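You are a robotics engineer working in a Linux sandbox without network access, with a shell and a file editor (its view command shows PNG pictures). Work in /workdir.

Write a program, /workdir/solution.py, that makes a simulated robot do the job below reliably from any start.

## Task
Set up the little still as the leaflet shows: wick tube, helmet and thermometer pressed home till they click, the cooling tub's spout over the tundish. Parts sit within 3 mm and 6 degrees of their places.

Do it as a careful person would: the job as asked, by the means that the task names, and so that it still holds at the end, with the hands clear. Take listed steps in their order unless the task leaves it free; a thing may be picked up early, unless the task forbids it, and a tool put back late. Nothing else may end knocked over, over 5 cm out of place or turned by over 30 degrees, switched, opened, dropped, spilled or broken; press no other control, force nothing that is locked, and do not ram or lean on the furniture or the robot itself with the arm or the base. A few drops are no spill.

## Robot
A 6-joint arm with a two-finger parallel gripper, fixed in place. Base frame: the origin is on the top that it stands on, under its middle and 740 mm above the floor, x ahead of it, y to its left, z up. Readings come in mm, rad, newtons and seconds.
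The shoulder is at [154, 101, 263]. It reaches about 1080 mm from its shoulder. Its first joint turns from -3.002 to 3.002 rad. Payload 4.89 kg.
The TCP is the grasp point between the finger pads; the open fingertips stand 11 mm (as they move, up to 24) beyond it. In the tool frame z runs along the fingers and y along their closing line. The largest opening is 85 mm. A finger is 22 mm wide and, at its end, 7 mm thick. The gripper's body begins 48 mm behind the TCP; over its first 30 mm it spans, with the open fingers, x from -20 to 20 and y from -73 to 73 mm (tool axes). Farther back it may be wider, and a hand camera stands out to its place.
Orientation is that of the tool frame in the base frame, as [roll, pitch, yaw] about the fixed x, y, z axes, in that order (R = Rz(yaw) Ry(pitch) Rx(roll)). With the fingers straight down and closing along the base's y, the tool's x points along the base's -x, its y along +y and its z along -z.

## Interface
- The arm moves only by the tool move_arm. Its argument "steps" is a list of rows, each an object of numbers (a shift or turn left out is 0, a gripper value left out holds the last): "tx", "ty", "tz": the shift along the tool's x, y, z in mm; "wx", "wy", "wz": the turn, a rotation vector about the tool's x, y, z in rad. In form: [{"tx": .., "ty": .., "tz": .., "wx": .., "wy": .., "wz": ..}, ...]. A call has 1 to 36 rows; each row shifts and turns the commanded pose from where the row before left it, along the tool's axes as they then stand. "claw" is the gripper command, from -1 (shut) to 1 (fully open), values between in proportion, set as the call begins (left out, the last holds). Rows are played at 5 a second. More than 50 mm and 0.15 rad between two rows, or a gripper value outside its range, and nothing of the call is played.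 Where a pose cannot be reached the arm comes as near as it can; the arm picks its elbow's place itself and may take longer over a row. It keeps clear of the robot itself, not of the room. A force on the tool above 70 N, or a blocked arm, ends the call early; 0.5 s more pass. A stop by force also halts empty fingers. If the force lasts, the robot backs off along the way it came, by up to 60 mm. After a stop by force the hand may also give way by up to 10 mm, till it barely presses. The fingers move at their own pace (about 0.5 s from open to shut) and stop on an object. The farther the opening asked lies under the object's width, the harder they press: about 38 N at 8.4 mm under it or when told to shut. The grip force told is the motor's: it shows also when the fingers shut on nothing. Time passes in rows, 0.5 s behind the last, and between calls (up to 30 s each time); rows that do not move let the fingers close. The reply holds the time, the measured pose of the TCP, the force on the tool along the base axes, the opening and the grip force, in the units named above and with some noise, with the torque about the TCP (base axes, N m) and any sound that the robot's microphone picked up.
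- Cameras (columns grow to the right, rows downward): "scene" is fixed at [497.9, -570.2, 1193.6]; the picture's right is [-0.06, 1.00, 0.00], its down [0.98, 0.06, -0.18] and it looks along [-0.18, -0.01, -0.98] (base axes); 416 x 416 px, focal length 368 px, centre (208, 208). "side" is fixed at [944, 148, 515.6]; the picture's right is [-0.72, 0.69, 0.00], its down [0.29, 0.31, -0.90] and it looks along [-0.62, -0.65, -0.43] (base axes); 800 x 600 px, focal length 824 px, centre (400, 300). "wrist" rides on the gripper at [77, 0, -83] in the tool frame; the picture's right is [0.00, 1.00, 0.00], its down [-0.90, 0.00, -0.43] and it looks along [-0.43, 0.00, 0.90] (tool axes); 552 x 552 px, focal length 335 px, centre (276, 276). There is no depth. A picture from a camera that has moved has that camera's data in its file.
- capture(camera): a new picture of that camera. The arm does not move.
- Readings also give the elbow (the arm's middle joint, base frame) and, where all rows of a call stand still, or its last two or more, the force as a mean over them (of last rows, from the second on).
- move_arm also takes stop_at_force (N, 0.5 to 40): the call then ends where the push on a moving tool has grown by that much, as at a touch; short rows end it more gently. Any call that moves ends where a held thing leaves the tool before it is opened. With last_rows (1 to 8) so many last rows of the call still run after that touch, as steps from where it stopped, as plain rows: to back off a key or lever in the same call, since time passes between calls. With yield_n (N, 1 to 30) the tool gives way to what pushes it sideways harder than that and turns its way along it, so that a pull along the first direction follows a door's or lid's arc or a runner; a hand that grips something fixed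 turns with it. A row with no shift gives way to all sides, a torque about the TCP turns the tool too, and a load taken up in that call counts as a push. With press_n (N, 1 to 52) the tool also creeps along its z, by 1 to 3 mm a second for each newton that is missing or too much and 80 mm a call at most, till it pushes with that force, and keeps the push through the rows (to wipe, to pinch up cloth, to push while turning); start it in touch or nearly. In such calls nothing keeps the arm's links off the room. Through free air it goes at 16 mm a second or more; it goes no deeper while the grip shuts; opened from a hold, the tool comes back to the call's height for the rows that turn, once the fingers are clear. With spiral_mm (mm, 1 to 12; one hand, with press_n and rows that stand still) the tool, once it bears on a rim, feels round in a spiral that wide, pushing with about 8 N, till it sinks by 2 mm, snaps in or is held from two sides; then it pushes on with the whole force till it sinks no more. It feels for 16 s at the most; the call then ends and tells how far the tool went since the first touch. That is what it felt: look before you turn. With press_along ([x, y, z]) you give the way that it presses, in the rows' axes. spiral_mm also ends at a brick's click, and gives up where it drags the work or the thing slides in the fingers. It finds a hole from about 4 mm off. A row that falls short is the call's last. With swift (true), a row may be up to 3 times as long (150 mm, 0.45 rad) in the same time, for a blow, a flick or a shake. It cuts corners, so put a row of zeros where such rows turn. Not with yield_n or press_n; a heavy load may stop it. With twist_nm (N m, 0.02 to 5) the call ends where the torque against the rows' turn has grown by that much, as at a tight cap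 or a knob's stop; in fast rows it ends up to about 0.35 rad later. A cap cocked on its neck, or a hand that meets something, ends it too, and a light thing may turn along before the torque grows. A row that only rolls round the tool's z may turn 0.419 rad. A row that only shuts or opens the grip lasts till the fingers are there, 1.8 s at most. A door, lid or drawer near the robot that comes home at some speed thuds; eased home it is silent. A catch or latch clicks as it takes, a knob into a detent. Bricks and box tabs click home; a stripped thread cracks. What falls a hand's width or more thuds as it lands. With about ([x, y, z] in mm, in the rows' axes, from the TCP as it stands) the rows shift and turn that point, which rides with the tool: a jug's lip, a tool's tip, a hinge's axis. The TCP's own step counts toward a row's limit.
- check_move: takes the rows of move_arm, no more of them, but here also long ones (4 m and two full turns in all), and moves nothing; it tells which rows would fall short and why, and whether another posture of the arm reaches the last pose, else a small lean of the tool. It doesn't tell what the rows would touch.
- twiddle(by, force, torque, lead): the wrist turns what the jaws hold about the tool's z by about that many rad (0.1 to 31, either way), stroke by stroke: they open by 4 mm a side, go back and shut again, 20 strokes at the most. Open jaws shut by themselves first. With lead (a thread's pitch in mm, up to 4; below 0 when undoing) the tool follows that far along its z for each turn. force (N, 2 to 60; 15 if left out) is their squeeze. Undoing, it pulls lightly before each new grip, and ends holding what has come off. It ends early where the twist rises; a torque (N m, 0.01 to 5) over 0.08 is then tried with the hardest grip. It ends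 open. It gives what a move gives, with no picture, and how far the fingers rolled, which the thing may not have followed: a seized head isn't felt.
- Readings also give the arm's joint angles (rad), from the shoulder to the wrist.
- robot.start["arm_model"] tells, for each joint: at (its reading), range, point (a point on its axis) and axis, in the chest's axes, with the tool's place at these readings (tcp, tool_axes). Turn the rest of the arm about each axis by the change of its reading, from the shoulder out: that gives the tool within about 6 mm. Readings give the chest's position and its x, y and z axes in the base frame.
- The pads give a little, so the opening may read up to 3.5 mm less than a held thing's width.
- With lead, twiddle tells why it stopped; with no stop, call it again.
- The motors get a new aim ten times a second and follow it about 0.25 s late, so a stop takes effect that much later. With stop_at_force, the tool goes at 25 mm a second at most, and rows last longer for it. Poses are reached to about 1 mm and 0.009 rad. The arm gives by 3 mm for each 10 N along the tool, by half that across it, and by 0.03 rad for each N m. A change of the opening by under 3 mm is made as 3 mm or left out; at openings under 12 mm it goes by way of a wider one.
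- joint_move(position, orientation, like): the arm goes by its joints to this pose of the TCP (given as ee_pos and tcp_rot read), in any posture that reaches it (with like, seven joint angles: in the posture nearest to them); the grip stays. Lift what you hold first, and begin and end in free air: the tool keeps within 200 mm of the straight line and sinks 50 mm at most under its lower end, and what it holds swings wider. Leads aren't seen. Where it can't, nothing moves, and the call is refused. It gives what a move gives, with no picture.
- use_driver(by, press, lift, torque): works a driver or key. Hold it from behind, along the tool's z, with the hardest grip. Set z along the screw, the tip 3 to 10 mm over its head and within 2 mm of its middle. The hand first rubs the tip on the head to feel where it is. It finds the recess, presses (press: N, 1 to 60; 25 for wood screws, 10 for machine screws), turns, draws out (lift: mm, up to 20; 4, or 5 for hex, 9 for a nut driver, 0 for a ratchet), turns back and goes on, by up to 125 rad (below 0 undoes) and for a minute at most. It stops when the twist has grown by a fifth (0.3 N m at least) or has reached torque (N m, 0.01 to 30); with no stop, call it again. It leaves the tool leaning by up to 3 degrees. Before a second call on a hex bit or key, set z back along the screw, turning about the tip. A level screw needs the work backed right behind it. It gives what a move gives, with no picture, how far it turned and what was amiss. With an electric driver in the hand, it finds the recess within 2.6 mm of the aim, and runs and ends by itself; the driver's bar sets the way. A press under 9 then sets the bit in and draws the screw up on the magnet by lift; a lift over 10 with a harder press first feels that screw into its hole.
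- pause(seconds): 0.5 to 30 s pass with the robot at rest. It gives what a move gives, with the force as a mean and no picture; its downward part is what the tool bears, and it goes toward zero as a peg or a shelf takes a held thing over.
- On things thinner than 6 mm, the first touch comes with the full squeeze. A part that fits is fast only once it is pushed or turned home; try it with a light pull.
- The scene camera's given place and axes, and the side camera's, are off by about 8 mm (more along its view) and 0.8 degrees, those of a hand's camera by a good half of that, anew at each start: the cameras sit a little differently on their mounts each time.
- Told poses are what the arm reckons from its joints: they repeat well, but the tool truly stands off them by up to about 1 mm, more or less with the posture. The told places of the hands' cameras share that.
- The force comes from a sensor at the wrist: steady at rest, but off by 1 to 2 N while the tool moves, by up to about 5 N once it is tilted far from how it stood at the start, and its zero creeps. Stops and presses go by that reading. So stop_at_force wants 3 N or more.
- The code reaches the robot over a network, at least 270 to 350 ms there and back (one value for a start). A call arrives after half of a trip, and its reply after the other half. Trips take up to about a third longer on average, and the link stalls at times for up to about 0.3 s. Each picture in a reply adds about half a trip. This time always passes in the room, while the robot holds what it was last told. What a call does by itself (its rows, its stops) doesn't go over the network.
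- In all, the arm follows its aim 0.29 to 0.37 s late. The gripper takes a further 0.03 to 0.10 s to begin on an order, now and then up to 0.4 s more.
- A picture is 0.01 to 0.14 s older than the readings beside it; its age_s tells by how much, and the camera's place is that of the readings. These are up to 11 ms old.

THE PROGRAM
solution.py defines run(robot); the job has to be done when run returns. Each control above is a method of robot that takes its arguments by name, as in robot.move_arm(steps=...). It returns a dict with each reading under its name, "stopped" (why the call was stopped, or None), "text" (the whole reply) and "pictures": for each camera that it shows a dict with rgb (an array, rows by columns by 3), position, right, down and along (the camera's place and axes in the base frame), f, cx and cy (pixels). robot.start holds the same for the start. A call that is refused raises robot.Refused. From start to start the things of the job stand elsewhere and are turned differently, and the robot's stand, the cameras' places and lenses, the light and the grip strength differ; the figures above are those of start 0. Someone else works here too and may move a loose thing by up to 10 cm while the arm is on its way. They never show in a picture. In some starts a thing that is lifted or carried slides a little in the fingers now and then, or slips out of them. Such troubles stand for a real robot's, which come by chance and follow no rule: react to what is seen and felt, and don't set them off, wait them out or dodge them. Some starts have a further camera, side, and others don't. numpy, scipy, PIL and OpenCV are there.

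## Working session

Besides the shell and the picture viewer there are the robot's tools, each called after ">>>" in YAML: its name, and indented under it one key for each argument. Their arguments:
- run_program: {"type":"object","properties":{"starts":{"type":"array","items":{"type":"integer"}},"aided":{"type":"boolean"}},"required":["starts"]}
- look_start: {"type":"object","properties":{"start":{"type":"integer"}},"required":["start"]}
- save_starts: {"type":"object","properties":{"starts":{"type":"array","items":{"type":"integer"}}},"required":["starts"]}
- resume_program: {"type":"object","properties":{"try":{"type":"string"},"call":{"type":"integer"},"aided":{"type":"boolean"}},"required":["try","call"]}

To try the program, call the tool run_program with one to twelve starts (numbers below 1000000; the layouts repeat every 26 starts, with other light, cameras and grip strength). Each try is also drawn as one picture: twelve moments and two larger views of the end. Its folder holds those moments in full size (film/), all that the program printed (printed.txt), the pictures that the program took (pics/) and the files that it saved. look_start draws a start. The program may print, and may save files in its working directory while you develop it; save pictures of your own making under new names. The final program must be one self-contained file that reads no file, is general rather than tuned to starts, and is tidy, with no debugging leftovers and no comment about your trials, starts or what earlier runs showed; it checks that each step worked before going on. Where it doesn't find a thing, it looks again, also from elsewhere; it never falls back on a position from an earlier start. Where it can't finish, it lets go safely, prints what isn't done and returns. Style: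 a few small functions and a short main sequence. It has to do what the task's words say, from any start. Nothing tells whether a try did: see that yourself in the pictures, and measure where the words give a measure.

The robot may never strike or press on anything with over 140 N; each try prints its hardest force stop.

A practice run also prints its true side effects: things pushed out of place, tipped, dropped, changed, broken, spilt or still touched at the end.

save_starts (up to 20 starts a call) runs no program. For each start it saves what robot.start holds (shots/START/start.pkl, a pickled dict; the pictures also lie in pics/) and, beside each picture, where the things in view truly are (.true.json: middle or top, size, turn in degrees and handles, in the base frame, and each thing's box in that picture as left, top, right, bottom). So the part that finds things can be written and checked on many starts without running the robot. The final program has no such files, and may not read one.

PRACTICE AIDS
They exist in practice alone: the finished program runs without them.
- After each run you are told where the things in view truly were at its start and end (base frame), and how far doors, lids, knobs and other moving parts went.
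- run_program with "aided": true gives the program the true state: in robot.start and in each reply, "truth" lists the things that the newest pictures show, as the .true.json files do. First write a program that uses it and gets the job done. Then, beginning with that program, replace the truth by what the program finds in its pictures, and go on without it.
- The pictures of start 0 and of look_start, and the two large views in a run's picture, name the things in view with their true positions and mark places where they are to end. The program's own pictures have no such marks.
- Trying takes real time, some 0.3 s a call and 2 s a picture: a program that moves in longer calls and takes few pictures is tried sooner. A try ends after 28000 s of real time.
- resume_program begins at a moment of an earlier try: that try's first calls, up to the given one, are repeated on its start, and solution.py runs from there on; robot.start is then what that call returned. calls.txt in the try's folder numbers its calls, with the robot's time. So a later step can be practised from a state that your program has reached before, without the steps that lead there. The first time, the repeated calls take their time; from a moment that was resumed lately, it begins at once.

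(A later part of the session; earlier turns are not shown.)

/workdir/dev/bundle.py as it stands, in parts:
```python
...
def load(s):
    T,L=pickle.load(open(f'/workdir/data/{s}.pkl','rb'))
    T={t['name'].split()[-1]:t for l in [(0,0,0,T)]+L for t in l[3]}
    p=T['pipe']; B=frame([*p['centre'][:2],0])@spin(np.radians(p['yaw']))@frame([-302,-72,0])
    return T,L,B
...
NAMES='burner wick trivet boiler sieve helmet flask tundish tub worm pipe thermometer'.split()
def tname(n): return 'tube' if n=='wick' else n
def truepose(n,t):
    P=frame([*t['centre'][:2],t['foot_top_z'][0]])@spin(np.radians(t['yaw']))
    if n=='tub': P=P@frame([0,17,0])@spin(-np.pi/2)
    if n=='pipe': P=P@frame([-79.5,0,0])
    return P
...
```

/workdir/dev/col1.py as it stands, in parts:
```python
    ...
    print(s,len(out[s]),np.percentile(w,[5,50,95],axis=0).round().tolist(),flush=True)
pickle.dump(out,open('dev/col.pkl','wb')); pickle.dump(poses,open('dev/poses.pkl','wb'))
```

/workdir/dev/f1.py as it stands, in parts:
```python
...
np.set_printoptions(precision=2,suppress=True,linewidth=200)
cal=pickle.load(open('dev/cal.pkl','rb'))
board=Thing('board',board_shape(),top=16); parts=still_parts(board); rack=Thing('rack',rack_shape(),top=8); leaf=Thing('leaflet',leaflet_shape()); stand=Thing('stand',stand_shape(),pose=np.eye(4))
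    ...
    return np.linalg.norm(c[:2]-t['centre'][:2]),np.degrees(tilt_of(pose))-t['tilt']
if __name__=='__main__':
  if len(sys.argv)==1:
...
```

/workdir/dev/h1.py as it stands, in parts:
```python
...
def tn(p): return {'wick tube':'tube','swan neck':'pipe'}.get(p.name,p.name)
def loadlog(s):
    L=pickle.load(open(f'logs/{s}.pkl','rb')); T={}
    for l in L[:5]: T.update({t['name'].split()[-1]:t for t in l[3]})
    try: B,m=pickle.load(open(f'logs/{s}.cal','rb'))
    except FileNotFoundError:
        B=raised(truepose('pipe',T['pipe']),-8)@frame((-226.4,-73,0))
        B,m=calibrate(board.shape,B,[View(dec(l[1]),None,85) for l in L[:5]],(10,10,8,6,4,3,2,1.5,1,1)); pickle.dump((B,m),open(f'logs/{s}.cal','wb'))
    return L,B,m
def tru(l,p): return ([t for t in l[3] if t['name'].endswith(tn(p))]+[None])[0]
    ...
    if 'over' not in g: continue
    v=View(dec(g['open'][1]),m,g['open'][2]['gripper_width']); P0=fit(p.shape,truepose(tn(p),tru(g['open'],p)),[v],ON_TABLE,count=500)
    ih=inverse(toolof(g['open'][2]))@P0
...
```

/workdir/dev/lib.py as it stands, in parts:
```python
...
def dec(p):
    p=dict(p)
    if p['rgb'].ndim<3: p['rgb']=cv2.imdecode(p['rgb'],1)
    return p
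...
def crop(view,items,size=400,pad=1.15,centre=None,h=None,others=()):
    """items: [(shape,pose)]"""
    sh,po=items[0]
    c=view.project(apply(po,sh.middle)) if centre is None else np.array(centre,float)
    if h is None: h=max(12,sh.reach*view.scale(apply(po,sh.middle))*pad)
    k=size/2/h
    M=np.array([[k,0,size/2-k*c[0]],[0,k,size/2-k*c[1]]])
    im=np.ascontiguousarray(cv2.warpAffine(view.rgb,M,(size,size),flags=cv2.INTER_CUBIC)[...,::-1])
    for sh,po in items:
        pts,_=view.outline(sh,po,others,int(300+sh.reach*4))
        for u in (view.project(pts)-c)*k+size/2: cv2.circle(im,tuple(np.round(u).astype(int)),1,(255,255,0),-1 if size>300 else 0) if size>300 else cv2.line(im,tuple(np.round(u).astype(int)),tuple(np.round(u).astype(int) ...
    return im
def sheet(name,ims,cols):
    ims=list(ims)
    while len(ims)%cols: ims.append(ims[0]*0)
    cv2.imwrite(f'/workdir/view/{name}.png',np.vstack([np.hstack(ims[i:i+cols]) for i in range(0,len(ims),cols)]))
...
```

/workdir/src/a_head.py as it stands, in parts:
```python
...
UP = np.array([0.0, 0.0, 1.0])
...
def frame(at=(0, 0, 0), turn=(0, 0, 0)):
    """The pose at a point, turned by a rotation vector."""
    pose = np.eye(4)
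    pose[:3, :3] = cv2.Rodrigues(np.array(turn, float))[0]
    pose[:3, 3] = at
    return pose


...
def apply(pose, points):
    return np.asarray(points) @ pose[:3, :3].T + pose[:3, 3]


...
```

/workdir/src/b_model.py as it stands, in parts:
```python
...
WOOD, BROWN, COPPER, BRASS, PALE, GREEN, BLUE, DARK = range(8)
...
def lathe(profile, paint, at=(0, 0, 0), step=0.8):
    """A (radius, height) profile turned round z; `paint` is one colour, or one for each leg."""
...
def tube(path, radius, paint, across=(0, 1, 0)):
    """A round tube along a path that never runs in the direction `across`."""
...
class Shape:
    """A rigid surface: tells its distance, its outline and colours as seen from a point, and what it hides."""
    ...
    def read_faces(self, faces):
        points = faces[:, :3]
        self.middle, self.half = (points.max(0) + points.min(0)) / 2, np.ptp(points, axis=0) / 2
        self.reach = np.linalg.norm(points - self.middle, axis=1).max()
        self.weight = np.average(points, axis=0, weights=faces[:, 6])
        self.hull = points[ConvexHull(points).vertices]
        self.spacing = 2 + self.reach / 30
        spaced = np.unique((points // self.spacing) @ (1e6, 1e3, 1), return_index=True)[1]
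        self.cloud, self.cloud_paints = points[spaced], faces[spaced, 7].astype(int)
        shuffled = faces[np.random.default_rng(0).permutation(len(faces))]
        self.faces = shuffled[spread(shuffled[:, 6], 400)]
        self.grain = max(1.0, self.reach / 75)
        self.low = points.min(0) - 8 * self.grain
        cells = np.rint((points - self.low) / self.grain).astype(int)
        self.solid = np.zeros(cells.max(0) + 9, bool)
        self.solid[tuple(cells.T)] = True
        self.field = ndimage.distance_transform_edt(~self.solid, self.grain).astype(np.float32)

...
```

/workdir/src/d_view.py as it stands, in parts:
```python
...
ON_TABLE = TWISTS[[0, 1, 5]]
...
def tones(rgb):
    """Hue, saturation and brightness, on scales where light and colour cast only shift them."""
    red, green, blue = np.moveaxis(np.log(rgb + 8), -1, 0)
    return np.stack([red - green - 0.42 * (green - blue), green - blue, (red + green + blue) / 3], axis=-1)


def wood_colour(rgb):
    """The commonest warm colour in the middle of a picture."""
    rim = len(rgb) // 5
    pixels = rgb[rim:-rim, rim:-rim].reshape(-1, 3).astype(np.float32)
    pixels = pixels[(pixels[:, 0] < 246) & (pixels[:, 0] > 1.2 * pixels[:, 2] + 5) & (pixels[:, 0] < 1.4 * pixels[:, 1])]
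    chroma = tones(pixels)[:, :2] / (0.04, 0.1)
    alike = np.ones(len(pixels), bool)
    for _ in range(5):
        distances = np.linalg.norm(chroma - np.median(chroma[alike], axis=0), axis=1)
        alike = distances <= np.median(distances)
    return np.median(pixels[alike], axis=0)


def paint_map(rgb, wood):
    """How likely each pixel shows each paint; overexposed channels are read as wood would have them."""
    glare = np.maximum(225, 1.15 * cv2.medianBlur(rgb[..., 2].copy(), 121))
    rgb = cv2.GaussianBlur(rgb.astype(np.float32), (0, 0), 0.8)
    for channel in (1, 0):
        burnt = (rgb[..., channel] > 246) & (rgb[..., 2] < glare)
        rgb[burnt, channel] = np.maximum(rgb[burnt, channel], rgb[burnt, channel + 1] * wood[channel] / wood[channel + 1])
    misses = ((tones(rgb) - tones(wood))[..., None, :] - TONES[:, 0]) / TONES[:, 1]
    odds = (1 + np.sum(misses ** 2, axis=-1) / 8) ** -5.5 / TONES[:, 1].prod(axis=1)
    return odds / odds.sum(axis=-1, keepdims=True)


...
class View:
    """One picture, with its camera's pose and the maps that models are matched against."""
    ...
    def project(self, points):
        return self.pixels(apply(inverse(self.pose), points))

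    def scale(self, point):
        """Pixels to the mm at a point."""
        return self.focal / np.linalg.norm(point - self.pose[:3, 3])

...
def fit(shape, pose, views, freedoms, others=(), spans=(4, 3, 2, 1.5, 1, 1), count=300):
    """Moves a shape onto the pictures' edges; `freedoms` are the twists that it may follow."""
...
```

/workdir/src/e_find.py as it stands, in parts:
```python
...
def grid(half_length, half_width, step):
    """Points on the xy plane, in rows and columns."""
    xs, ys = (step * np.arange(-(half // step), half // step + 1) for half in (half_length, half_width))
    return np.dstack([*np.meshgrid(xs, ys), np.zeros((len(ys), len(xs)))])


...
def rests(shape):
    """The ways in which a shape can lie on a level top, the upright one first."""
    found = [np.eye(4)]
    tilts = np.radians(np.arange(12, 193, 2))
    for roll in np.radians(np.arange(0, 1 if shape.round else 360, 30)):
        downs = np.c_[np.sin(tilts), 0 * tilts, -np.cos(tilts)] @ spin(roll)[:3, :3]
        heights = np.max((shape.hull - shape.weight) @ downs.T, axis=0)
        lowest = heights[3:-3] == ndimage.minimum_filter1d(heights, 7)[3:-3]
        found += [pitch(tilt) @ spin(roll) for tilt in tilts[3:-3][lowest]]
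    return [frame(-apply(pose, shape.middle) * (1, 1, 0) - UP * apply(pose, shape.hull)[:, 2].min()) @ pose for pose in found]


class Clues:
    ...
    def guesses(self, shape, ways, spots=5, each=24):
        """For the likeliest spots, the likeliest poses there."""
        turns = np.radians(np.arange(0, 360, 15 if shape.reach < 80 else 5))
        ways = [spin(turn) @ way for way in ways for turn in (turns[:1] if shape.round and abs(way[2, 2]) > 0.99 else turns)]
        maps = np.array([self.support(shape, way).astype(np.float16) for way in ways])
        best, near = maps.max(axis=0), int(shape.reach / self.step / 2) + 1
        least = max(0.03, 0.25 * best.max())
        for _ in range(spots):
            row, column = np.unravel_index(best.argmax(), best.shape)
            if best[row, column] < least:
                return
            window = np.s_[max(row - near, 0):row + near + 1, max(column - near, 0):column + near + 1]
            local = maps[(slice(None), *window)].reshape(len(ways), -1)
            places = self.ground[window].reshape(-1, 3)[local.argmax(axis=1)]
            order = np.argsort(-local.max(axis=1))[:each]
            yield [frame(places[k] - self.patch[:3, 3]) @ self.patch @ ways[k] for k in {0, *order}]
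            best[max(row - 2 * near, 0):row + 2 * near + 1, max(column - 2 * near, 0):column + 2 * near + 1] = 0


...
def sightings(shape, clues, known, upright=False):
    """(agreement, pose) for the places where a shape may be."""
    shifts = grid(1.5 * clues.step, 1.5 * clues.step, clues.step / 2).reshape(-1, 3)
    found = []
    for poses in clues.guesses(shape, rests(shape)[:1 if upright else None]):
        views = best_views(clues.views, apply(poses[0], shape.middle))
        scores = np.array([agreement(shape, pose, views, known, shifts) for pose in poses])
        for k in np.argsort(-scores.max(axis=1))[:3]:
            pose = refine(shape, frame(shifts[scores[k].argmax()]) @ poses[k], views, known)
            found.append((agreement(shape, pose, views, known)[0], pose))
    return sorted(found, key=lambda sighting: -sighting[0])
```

```bash
cd /workdir; python - <<'E'
s=open('src/d_view.py').read()
a=s.index('def wood_colour'); b=s.index('def paint_map')
s=s[:a]+'''def wood_colour(rgb):
    """The table's colour: of the warm colours that fill much of a picture, the yellowest."""
    pixels = rgb[::2, ::2].reshape(-1, 3).astype(np.float32)
    red, green, blue = pixels.T
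    pixels = pixels[(red < 246) & (green > 60) & (green > 1.2 * blue) & (red > green)]
    hue, saturation, _ = tones(pixels).T
    alike = hue < np.percentile(hue, 40)
    for _ in range(3):
        alike = np.hypot((hue - np.median(hue[alike])) / 0.03, (saturation - np.median(saturation[alike])) / 0.07) < 1
    return np.median(pixels[alike], axis=0)


'''+s[b:]
open('src/d_view.py','w').write(s)
s=open('src/e_find.py').read()
s=s.replace("shape.hull - shape.weight","shape.hull - shape.middle")
s=s.replace('''            order = np.argsort(-local.max(axis=1))[:each]
            yield [frame(places[k] - self.patch[:3, 3]) @ self.patch @ ways[k] for k in {0, *order}]
''','''            chosen = {*np.argsort(-local.max(axis=1))[:each], *(k for k, way in enumerate(ways) if way[2, 2] == 1)}
            yield [frame(places[k] - self.patch[:3, 3]) @ self.patch @ ways[k] for k in chosen]
''')
s=s.replace("shifts = grid(1.5 * clues.step, 1.5 * clues.step, clues.step / 2)","shifts = grid(3 * clues.step, 3 * clues.step, clues.step / 2)")
open('src/e_find.py','w').write(s)
s=open('src/b_model.py').read()
s=s.replace("        self.weight = np.average(points, axis=0, weights=faces[:, 6])\n","")
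open('src/b_model.py','w').write(s)
E
cat > dev/w1.py <<'E'
exec(open('/workdir/dev/bundle.py').read())
np.set_printoptions(precision=2,suppress=True,linewidth=200)
C=pickle.load(open('dev/col.pkl','rb'))
for s,a in C.items():
    w=a[a[:,4]==14][:,:3]; w=np.median(w[w.max(1)<240],0); T,L,B=load(s)
    print(s,tones(w),[ (tones(wood_colour(dec(L[k][1])['rgb']))-tones(w)).round(2).tolist() for k in (0,1,8)])
E
python dev/w1.py; python dev/f1.py; (python dev/f1.py 60 55 56 57 59 62 66 > /tmp/a.txt & python dev/f1.py 68 19 21 23 33 35 74 > /tmp/b.txt; wait) & sleep 500; cat /tmp/a.txt /tmp/b.txt
```

```text
55 [0.01 0.3  5.01] [[0.0, 0.01, -0.01], [-0.0, 0.01, -0.02], [0.0, -0.0, -0.04]]
56 [0.01 0.37 4.97] [[-0.0, 0.0, -0.08], [-0.0, 0.01, -0.01], [0.0, -0.0, 0.06]]
57 [0.01 0.3  5.01] [[0.0, 0.0, 0.02], [0.0, 0.0, -0.1], [0.01, -0.01, -0.01]]
59 [-0.01  0.33  4.9 ] [[0.0, 0.01, -0.04], [0.0, -0.0, 0.01], [0.0, -0.02, 0.21]]
60 [0.02 0.34 5.11] [[0.0, -0.0, -0.02], [-0.0, 0.01, -0.0], [0.01, -0.01, 0.04]]
62 [0.03 0.39 5.04] [[0.0, 0.0, -0.03], [0.0, -0.0, -0.04], [0.0, -0.0, 0.02]]
66 [0.01 0.28 4.86] [[0.01, 0.01, -0.1], [0.01, -0.0, -0.06], [0.01, -0.02, 0.06]]
68 [0.05 0.4  5.05] [[0.0, 0.01, 0.0], [-0.0, 0.01, -0.07], [0.0, -0.0, 0.05]]
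19 [0.05 0.41 4.66] [[-0.0, 0.02, 0.05], [-0.0, 0.01, -0.04], [0.0, 0.01, 0.07]]
21 [0.05 0.35 4.84] [[0.01, 0.0, -0.09], [0.0, 0.01, -0.05], [-0.0, 0.01, -0.05]]
23 [0.04 0.35 4.88] [[0.01, -0.01, -0.04], [-0.0, -0.0, 0.07], [-0.0, -0.02, 0.15]]
33 [0.05 0.35 4.8 ] [[0.01, -0.0, 0.01], [-0.0, 0.01, -0.07], [-0.0, -0.01, 0.11]]
35 [0.06 0.36 4.97] [[0.01, 0.0, 0.01], [-0.0, 0.01, 0.02], [0.0, -0.0, 0.04]]
74 [0.   0.26 4.91] [[0.0, -0.0, 0.02], [-0.01, -0.0, 0.07], [0.0, -0.02, 0.14]]
burner True 26 4 [0, 90, 140, 180]
wick tube True 10 5 [0, 46, 90, 136, 180]
trivet False 61 25 [0, 68, 84, 90, 180]
boiler True 54 3 [0, 120, 180]
sieve True 27 3 [0, 120, 180]
helmet True 41 3 [0, 116, 180]
flask True 28 4 [0, 90, 116, 180]
tundish True 21 3 [0, 60, 180]
tub False 57 25 [0, 90, 94, 116, 122, 180]
worm False 43 28 [0, 90, 104, 180]
swan neck False 97 16 [0, 22, 84, 88, 156, 166, 168, 180]
thermometer True 18 3 [0, 46, 180]
start 60 [194. 164. 115.]
  swan neck    tilt    0 good [[0.68 0.62 0.  ]] bad [  0.23 430.49  84.6    0.15 427.68  83.21] 23
  boiler       tilt    0 good [[0.75 1.04 0.  ]] bad [  0.18   8.33 121.13   0.18   2.41 119.62] 8
  trivet       tilt    0 good [[0.61 1.14 0.  ]] bad [ 0.15 56.32 83.2   0.1  69.2  84.58] 8
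  tub          tilt    0 good [] bad [  0.45   5.85 179.65   0.45   5.85 179.65] 8
  helmet       tilt    0 good [[0.82 0.83 0.  ]] bad [  0.38   6.77 118.32   0.35   8.43 116.48] 10
  worm         tilt   90 good [[0.45 1.35 0.3 ]] bad [  0.2  474.22 -90.     0.18 481.38 -90.  ] 11
  flask        tilt    0 good [[0.72 0.21 0.  ]] bad [  0.31   1.57 116.17   0.27   4.99 118.06] 9
  burner       tilt    0 good [[0.58 0.84 0.  ]] bad [  0.37   6.66 177.92   0.31 328.2    0.  ] 8
  sieve        tilt    0 good [[0.73 0.7  0.  ]] bad [  0.38 322.65 175.05   0.37 326.97   0.  ] 10
  tundish      tilt   60 good [[ 0.56  5.7  -1.45]] bad [  0.3  133.08  -6.32   0.28 131.28  -6.42] 11
  thermometer  tilt   47 good [[0.4  3.16 3.93]] bad [  0.3  141.44   2.21   0.28 481.5   -9.49] 8
  wick tube    tilt    0 good [[0.36 0.58 0.  ]] bad [ 0.24  4.93 44.65  0.24  4.81 44.18] 7
start 55 [171. 148. 107.]
  swan neck    tilt    0 good [[0.69 2.14 0.  ]] bad [  0.15 731.06 154.89   0.14 745.14 155.78] 22
  boiler       tilt    0 good [[0.74 1.19 0.  ]] bad [  0.19   3.7  119.65   0.19  10.16 120.94] 6
  trivet       tilt    0 good [[0.65 1.75 0.  ]] bad [ 0.12 45.99 67.5   0.12 45.76 67.74] 7
  tub          tilt    0 good [] bad [  0.53  17.07 179.63   0.53  17.07 179.63] 9
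  helmet       tilt    0 good [[0.79 1.63 0.  ]] bad [  0.4    3.64 118.25   0.39   5.39 116.26] 7
  worm         tilt   30 good [] bad [  0.23   2.87 -30.     0.2    3.2  -30.  ] 7
  flask        tilt    0 good [[0.69 1.86 0.  ]] bad [  0.38   2.61 117.2    0.37   2.4  116.58] 2
  burner       tilt    0 good [[0.6  1.74 0.  ]] bad [  0.4    8.47 178.73   0.31   8.68 143.36] 5
  sieve        tilt    0 good [[0.65 1.13 0.  ]] bad [  0.48 152.49 122.92   0.48 152.49 122.91] 6
  tundish      tilt    0 good [[0.64 1.7  0.  ]] bad [ 0.4  87.44  0.    0.31 90.78 59.78] 6
  thermometer  tilt    0 good [[0.72 1.41 0.  ]] bad [ 0.54  4.85 30.36  0.54  4.94 30.75] 4
  wick tube    tilt    0 good [[0.54 1.95 0.  ]] bad [  0.55   1.86 178.52   0.3    2.07 135.33] 6
start 56 [160. 134.  90.]
  swan neck    tilt    0 good [[0.7  0.73 0.  ]] bad [  0.2  450.63  83.94   0.19 445.85  83.15] 19
  boiler       tilt    0 good [[0.7  1.13 0.  ]] bad [  0.21 260.06   0.     0.18   6.28 120.27] 5
  trivet       tilt    0 good [[0.54 1.16 0.  ]] bad [  0.15 309.38  90.     0.1  773.37  68.56] 6
  tub          tilt    0 good [[0.49 5.1  0.  ]] bad [ 0.49 16.67  0.    0.47 16.42  0.  ] 4
  helmet       tilt    0 good [[0.82 0.8  0.  ]] bad [  0.32   6.13 118.37   0.3    6.48 117.5 ] 7
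  worm         tilt   90 good [[0.47 1.34 0.25]] bad [ 0.35 18.13 -0.25  0.22 18.33 -1.22] 9
  flask        tilt    0 good [[0.77 1.14 0.  ]] bad [  0.36   2.71 116.1    0.32   2.62  91.1 ] 5
  burner       tilt    0 good [[0.55 1.3  0.  ]] bad [  0.36   4.19 140.08   0.34   2.84 136.41] 5
  sieve        tilt    0 good [[0.67 1.11 0.  ]] bad [  0.38 286.4    0.     0.29 288.5  121.48] 5
  tundish      tilt    0 good [[0.62 1.09 0.  ]] bad [  0.32 105.53  51.64   0.29 106.28  52.31] 6
  thermometer  tilt   48 good [[0.4 5.7 1.6]] bad [ 0.41 97.25 -9.73  0.4  97.24 -9.78] 5
  wick tube    tilt    0 good [[0.53 1.09 0.  ]] bad [  0.47   1.2  178.36   0.24   1.38 143.1 ] 6
start 57 [179. 154. 111.]
  swan neck    tilt    0 good [[0.67 0.07 0.  ]] bad [  0.2  472.74  84.07   0.16 467.98  85.34] 15
  boiler       tilt    0 good [[0.74 0.36 0.  ]] bad [  0.23  23.39 178.91   0.21   0.14 120.12] 6
  trivet       tilt    0 good [[0.69 0.61 0.  ]] bad [  0.2  257.7   82.74   0.11 312.78   0.  ] 6
  tub          tilt    0 good [[0.5  4.81 0.  ]] bad [  0.49  12.41 179.86   0.49  12.41 179.86] 6
  helmet       tilt    0 good [[0.83 0.53 0.  ]] bad [  0.36   7.89 116.03   0.33   6.55 118.29] 5
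  worm         tilt    0 good [[0.4  0.92 0.  ]] bad [  0.23 874.62   0.     0.22 726.39   0.  ] 6
  flask        tilt    0 good [[0.79 0.58 0.  ]] bad [  0.3    2.33 116.97   0.29   2.75  88.42] 6
  burner       tilt    0 good [[0.59 0.65 0.  ]] bad [  0.48   4.   177.86   0.38   7.96 140.16] 5
  sieve        tilt    0 good [[0.71 0.31 0.  ]] bad [  0.56 200.51 124.06   0.54 205.43 120.82] 5
  tundish      tilt    0 good [[0.7  0.82 0.  ]] bad [  0.44 294.51  52.9    0.44 296.06  50.9 ] 6
  thermometer  tilt    0 good [[0.78 0.92 0.  ]] bad [ 0.54  6.19 33.85  0.53  6.76 36.27] 5
  wick tube    tilt    0 good [[0.54 0.85 0.  ]] bad [  0.54   0.97 176.3    0.26   1.48 133.2 ] 6
start 59 [149. 129.  90.]
  swan neck    tilt    0 good [[0.71 0.72 0.  ]] bad [  0.21 599.12 159.07   0.19 603.02 159.78] 16
  boiler       tilt    0 good [[0.75 0.48 0.  ]] bad [  0.16   8.78 120.02   0.15   6.58 120.3 ] 8
  trivet       tilt    0 good [[0.62 0.44 0.  ]] bad [  0.14 233.62  89.74   0.13 382.11   0.  ] 7
  tub          tilt    0 good [[0.42 1.35 0.  ]] bad [  0.47  30.08 178.98   0.47  30.08 178.98] 6
  helmet       tilt    0 good [[0.83 0.27 0.  ]] bad [  0.33   4.68 118.28   0.29   7.98 113.03] 9
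  worm         tilt   90 good [[0.47 2.61 0.16]] bad [  0.17 504.14 -90.     0.14 505.2  -90.  ] 7
  flask        tilt    0 good [[0.75 0.05 0.  ]] bad [  0.28   2.06 116.48   0.26   3.17  87.69] 6
  burner       tilt    0 good [[0.67 0.12 0.  ]] bad [  0.43   7.31 178.48   0.34   5.07 139.66] 4
  sieve        tilt    0 good [[0.69 0.3  0.  ]] bad [  0.44 266.53   0.     0.38 265.95 119.16] 4
  tundish      tilt    0 good [[0.7  0.66 0.  ]] bad [  0.4  329.38   0.     0.37 482.86  66.31] 5
  thermometer  tilt    0 good [[0.59 1.28 0.  ]] bad [ 0.57  3.19 34.38  0.57  3.14 34.1 ] 4
  wick tube    tilt    0 good [[0.72 0.45 0.  ]] bad [  0.67   0.45 178.4    0.36   1.5   45.65] 7
start 62 [187. 153. 101.]
  swan neck    tilt    0 good [[0.72 1.27 0.  ]] bad [  0.16 419.36  84.1    0.16 426.63  83.79] 14
start 68 [200. 158. 102.]
  swan neck    tilt    0 good [[0.67 1.43 0.  ]] bad [  0.26 525.09  83.29   0.24 526.21  83.11] 21
  boiler       tilt    0 good [[0.73 0.55 0.  ]] bad [  0.23  19.88 179.29   0.22   7.73 120.11] 7
  trivet       tilt    0 good [[0.55 0.99 0.  ]] bad [  0.09  66.75  92.26   0.08 693.68   0.  ] 8
  tub          tilt    0 good [] bad [  0.6   10.46 179.84   0.6   10.46 179.84] 6
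  helmet       tilt    0 good [[0.83 0.85 0.  ]] bad [  0.35   9.11 116.27   0.31   4.33 115.87] 8
  worm         tilt    0 good [[0.47 1.09 0.  ]] bad [  0.23 435.13   0.     0.21 436.6    0.  ] 10
  flask        tilt    0 good [[0.79 0.12 0.  ]] bad [  0.35   3.27  89.15   0.28   2.29 118.2 ] 7
  burner       tilt    0 good [[0.6  0.52 0.  ]] bad [  0.43   1.35 145.54   0.42   1.15 144.1 ] 7
  sieve        tilt    0 good [[0.74 1.34 0.  ]] bad [  0.33 400.87   0.     0.32 400.84   0.  ] 8
  tundish      tilt    0 good [[0.29 2.34 0.  ]] bad [  0.42 239.08   0.     0.38 240.14  53.34] 6
  thermometer  tilt    0 good [[0.79 0.76 0.  ]] bad [ 0.47  7.59 44.73  0.47  7.37 43.48] 3
  wick tube    tilt    0 good [[0.46 0.55 0.  ]] bad [ 0.39  2.59 30.51  0.38  2.64 31.04] 5
start 19 [140. 110.  69.]
  swan neck    tilt    0 good [[0.67 1.12 0.  ]] bad [  0.22 397.56  83.77   0.21 393.55  84.08] 23
  boiler       tilt    0 good [[0.73 0.38 0.  ]] bad [  0.24   8.99 120.14   0.21   9.83 120.06] 9
  trivet       tilt    0 good [[0.59 0.21 0.  ]] bad [ 0.09 42.75 67.24  0.09 70.1  84.18] 9
  tub          tilt    0 good [[0.61 5.56 0.  ]] bad [  0.63  28.88 178.59   0.63  28.88 178.59] 10
  helmet       tilt    0 good [[0.89 0.72 0.  ]] bad [  0.33   6.41 118.38   0.3    5.1  115.07] 9
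  worm         tilt    0 good [[0.38 0.19 0.  ]] bad [  0.18 528.15   0.     0.14 518.91   0.  ] 9
  flask        tilt    0 good [[0.75 0.56 0.  ]] bad [  0.42   2.81 116.34   0.42   2.82 116.24] 9
  burner       tilt    0 good [[0.7  0.21 0.  ]] bad [  0.48   0.42 172.93   0.46   6.35 178.74] 8
  sieve        tilt    0 good [[0.79 0.23 0.  ]] bad [  0.94 111.81 177.51   0.42 111.   120.54] 8
  tundish      tilt    0 good [[0.71 0.37 0.  ]] bad [  0.58 352.57   0.     0.48 363.82  52.63] 8
  thermometer  tilt    0 good [[0.72 0.48 0.  ]] bad [  0.62   4.12  42.59   0.61 355.13   0.  ] 6
  wick tube    tilt    0 good [[0.68 0.08 0.  ]] bad [  0.66   0.12 178.46   0.32   0.84  42.8 ] 8
start 21 [141. 113.  77.]
  swan neck    tilt    0 good [[0.68 1.07 0.  ]] bad [  0.25 632.66   0.     0.2  353.2   84.44] 17
  boiler       tilt    0 good [[0.77 1.11 0.  ]] bad [  0.24   5.   120.51   0.23   5.31 119.79] 5
  trivet       tilt    0 good [[0.59 0.84 0.  ]] bad [ 0.13 69.32 67.63  0.1  42.45 84.77] 6
  tub          tilt    0 good [] bad [  0.64   4.08 180.     0.64   4.08 180.  ] 3
  helmet       tilt    0 good [[0.78 0.78 0.  ]] bad [  0.41   6.62 114.55   0.39   4.67 114.73] 6
  worm         tilt    0 good [[0.44 0.63 0.  ]] bad [  0.19 682.18   0.     0.18 681.89   0.  ] 9
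  flask        tilt    0 good [[0.8  1.06 0.  ]] bad [  0.37   1.4  117.12   0.37   1.08 118.29] 7
  burner       tilt    0 good [[0.69 1.62 0.  ]] bad [  0.46   0.95 139.99   0.45   2.44 140.4 ] 6
  sieve        tilt    0 good [[0.66 1.72 0.  ]] bad [  0.42 230.51   0.     0.35 230.94 117.75] 4
  tundish      tilt    0 good [[0.65 0.91 0.  ]] bad [  0.37 259.09   0.     0.29 237.91   0.  ] 3
  thermometer  tilt    0 good [[0.64 0.92 0.  ]] bad [ 0.42  6.2  38.29  0.41  6.35 36.27] 3
  wick tube    tilt    0 good [[0.68 0.72 0.  ]] bad [  0.65   0.7  178.91   0.34   0.57  38.77] 6
start 23 [152. 124.  86.]
  swan neck    tilt    0 good [[0.75 1.3  0.  ]] bad [  0.19 461.    80.96   0.17 458.51  84.22] 15
  boiler       tilt    0 good [[0.73 0.58 0.  ]] bad [  0.18  23.34 121.     0.17  30.68 120.05] 6
  trivet       tilt    0 good [[0.61 1.56 0.  ]] bad [  0.24 190.18  84.     0.15  35.24  67.92] 6
  tub          tilt    0 good [] bad [  0.53  30.56 179.44   0.53  30.56 179.44] 7
  helmet       tilt    0 good [[0.79 0.93 0.  ]] bad [  0.39   6.19 118.26   0.35   5.08 117.86] 7
  worm         tilt    0 good [[0.51 0.37 0.  ]] bad [  0.28 428.66   0.     0.25 426.73   0.  ] 6
  flask        tilt    0 good [[0.75 0.83 0.  ]] bad [  0.38   3.07 114.99   0.38   2.92 116.51] 5
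  burner       tilt    0 good [[0.62 1.28 0.  ]] bad [  0.41   1.97 175.31   0.34 548.28  91.04] 4
  sieve        tilt    0 good [[0.76 1.8  0.  ]] bad [  0.34 308.73 121.89   0.34 309.22 121.2 ] 5
  tundish      tilt    0 good [[0.63 0.7  0.  ]] bad [  0.33 317.89 174.43   0.33 317.91 174.35] 6
  thermometer  tilt  180 good [[ 0.54  0.45 -1.36]] bad [   0.44  320.45 -180.      0.43    0.28 -141.86] 3
  wick tube    tilt    0 good [[0.71 0.89 0.  ]] bad [  0.69   0.92 178.18   0.31   1.01  43.54] 6
start 33 [150. 121.  83.]
  swan neck    tilt    0 good [] bad [  0.17 563.35   0.     0.16 494.97  80.87] 15
  boiler       tilt    0 good [[0.77 1.39 0.  ]] bad [  0.23  12.94 120.69   0.23  13.46 119.83] 5
  trivet       tilt    0 good [[0.65 1.01 0.  ]] bad [ 0.1  54.88 68.    0.09 48.72 68.98] 7
  tub          tilt    0 good [] bad [  0.63  32.7  179.52   0.63  32.7  179.52] 5
  helmet       tilt    0 good [[0.91 1.31 0.  ]] bad [  0.36   8.03 115.82   0.33   5.16 115.84] 6
  worm         tilt   90 good [[ 0.44  2.92 -0.27]] bad [  0.21 501.89 -90.     0.19 505.73 -90.  ] 6
  flask        tilt    0 good [[0.75 1.46 0.  ]] bad [  0.36   1.27 115.58   0.31   4.31  88.96] 6
  burner       tilt    0 good [[0.67 1.08 0.  ]] bad [  0.71   1.09 178.26   0.35   1.76 140.98] 3
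  sieve        tilt    0 good [[0.69 0.46 0.  ]] bad [  0.33 266.56   0.     0.31 267.42 121.67] 3
  tundish      tilt    0 good [[0.68 1.84 0.  ]] bad [  0.33 330.72   0.     0.32 341.2   61.35] 3
  thermometer  tilt    0 good [[0.54 1.43 0.  ]] bad [  0.51 329.08   0.     0.51   1.08  33.13] 2
  wick tube    tilt    0 good [[0.68 0.9  0.  ]] bad [  0.64   0.91 179.     0.34   1.    42.75] 6
start 35 [180. 144.  98.]
  swan neck    tilt    0 good [[0.69 0.8  0.  ]] bad [  0.19 546.11  83.89   0.15 542.36  84.84] 18
  boiler       tilt    0 good [[0.72 0.91 0.  ]] bad [  0.34   9.11   0.     0.19  27.72 119.92] 6
  trivet       tilt    0 good [[0.62 0.6  0.  ]] bad [ 0.18 36.19 67.23  0.18 37.31 83.15] 8
```

```bash
cd /workdir; pkill -f f1.py; cat > dev/m1.py <<'E'
exec(open('/workdir/dev/h1.py').read().split("if __name__")[0])
cal=pickle.load(open('dev/cal.pkl','rb')); poses=pickle.load(open('dev/poses.pkl','rb'))
def gam(im): return (255*(im/255.)**.75).astype(np.uint8)
ims=[]
for name in sys.argv[1].split(','):
    p=[q for q in parts if q.name.startswith(name)][0]; n=NAMES[parts.index(p)]; k=0
    for s in ('a26','a27','a41'):
        L,B,m=loadlog(s); g={l[0].split()[-1]:l for l in L[::-1] if l[0].startswith(p.name)}
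        if 'open' not in g or k>1: continue
        V=[View(dec(g[t][1]),m,g[t][2]['gripper_width']) for t in ('hover','open')]
        P0=fit(p.shape,truepose(tn(p),tru(g['open'],p)),V,ON_TABLE,count=500); k+=1
        ims+=[gam(crop(V[k-1],[(p.shape,P0)],size=330,pad=1.1)),gam(crop(V[k-1],[],size=330,centre=V[k-1].project(apply(P0,p.shape.middle)),h=p.shape.reach*V[k-1].scale(apply(P0,p.shape.middle))*1.1))]
    for s in (57,):
        T,L,_=load(s); l=[l for l in L if l[0]==tname(n)][0]; v=View(dec(l[1]),cal[s][1],85); P0=poses[s][p.name]
        ims+=[gam(crop(v,[(p.shape,P0)],size=330,pad=1.1)),gam(crop(v,[],size=330,centre=v.project(apply(P0,p.shape.middle)),h=p.shape.reach*v.scale(apply(P0,p.shape.middle))*1.1))]
sheet('g1',ims,6)
E
sed -i 's/    sh,po=items\[0\]/    sh,po=items[0] if items else (None,None)/' dev/lib.py; python dev/m1.py tub,worm,thermo,tund,wick
```

```text
(no output)
```

View /workdir/view/g1.png

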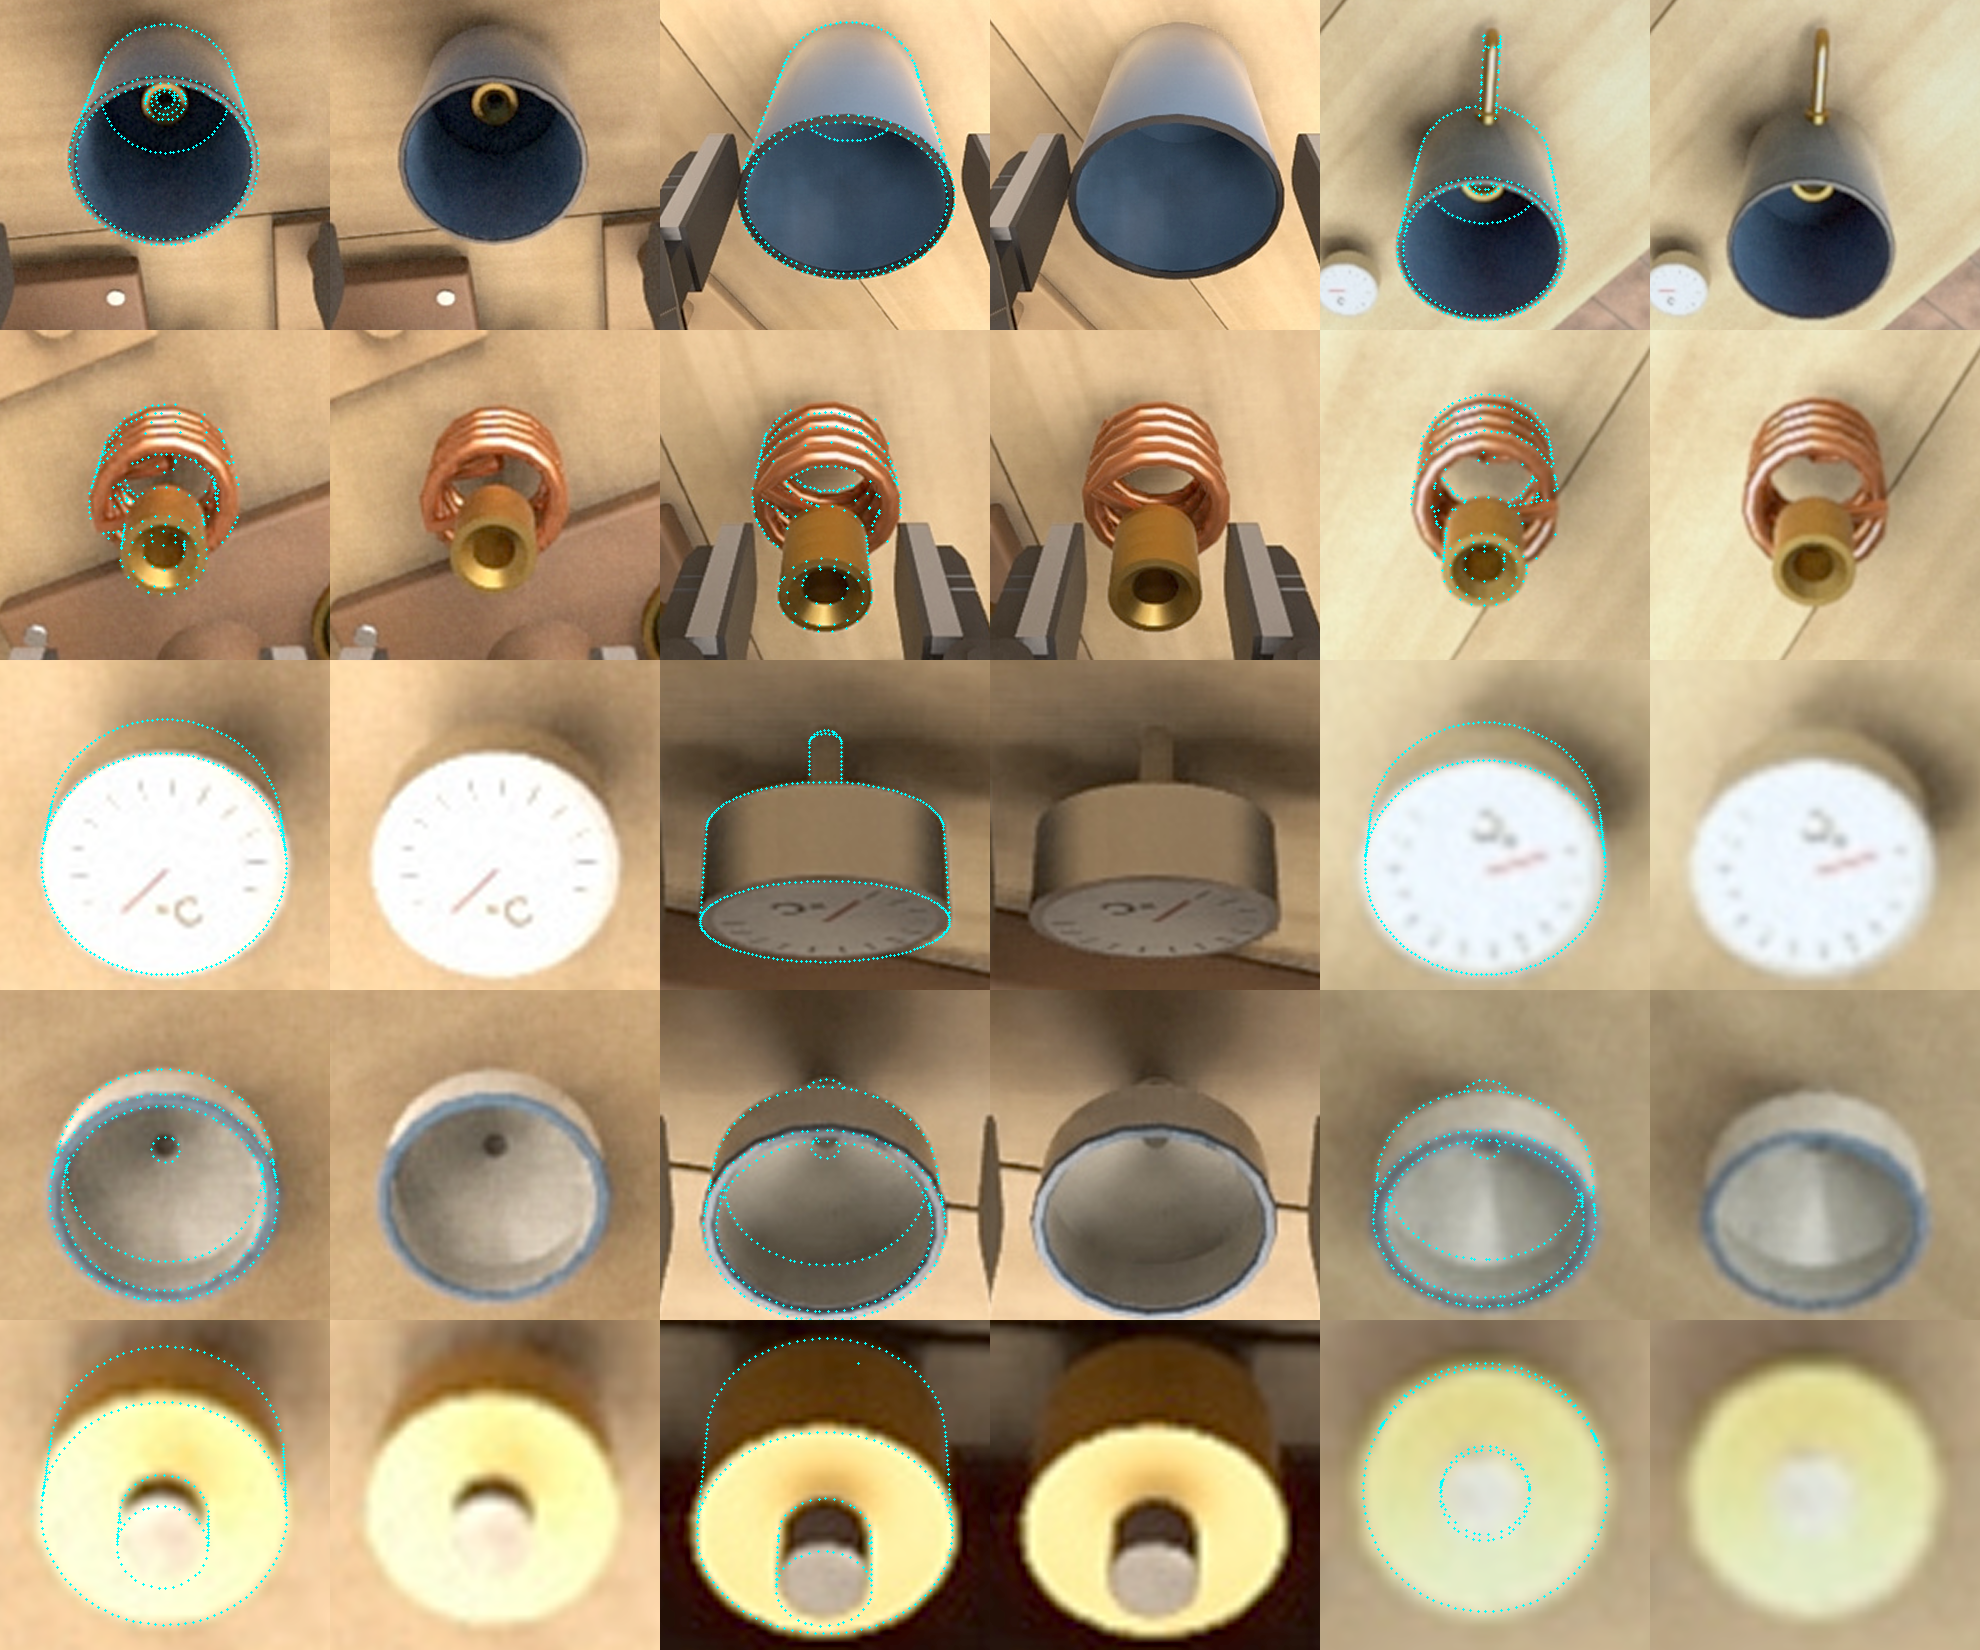

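```bash
cd /workdir; cat > dev/m2.py <<'E'
exec(open('/workdir/dev/h1.py').read().split("if __name__")[0])
cal=pickle.load(open('dev/cal.pkl','rb')); poses=pickle.load(open('dev/poses.pkl','rb'))
def worm_make(R=18,z0=12,z1=52.8,n=4,r=3,c0=64,c1=84,cr=10.2,ci=8.2,ch=5,cd=81,zl=12,zu=62,ph=0):
    t=np.linspace(0,1,49); a=2*np.pi*n*t+ph
    helix=np.c_[R*np.cos(a),R*np.sin(a),z0+(z1-z0)*t]
    return Shape(lathe([(0,c0),(cr,c0),(cr,c1),(ci,c1),(ch,cd),(ch,66),(0,66)],BRASS),tube(np.vstack([(0,0,zl),helix,(0,0,zu)]),r,COPPER,UP),lathe([(0,0),(2,0),(3,1),(3,12),(0,13)],COPPER))
ims=[]; p=P['worm']; sh=worm_make()
for s in (55,56,59,60,33,74):
    T,L,_=load(s); t=T['worm']; V=[View(dec(l[1]),cal[s][1],85) for l in L if l[0]=='worm']
    for v in V: ims.append((255*(crop(v,[],size=330,centre=v.project(np.array(t['centre'])),h=50*v.scale(np.array(t['centre'])))/255.)**.75).astype(np.uint8))
for s in (56,60,23):
    T,L,_=load(s)
    for n in ('thermometer','tundish'):
        t=T[n]
        if t['tilt']:
            for l in L:
                if l[0]==n: v=View(dec(l[1]),cal[s][1],85); ims.append((255*(crop(v,[],size=330,centre=v.project(np.array(t['centre'])),h=25*v.scale(np.array(t['centre'])))/255.)**.75).astype(np.uint8))
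T,L,_=load(33); print(T['pipe'],cal[33][0]@np.array([226.4,73,0,1]))
ims+=[cv2.resize(dec(L[k][1])['rgb'][...,::-1].copy(),(330,330),interpolation=cv2.INTER_AREA) for k in (0,5,13,14)]
sheet('g1',ims,6)
E
python dev/m2.py
```

```text
{'name': 'swan neck pipe', 'centre': [229.0, -201.0, 53.0], 'size': [174.0, 15.0, 89.0], 'yaw': 90.0, 'tilt': 0, 'foot_top_z': [8.0, 97.0]} [ 230.05637897 -279.81621603    0.            1.        ]
```

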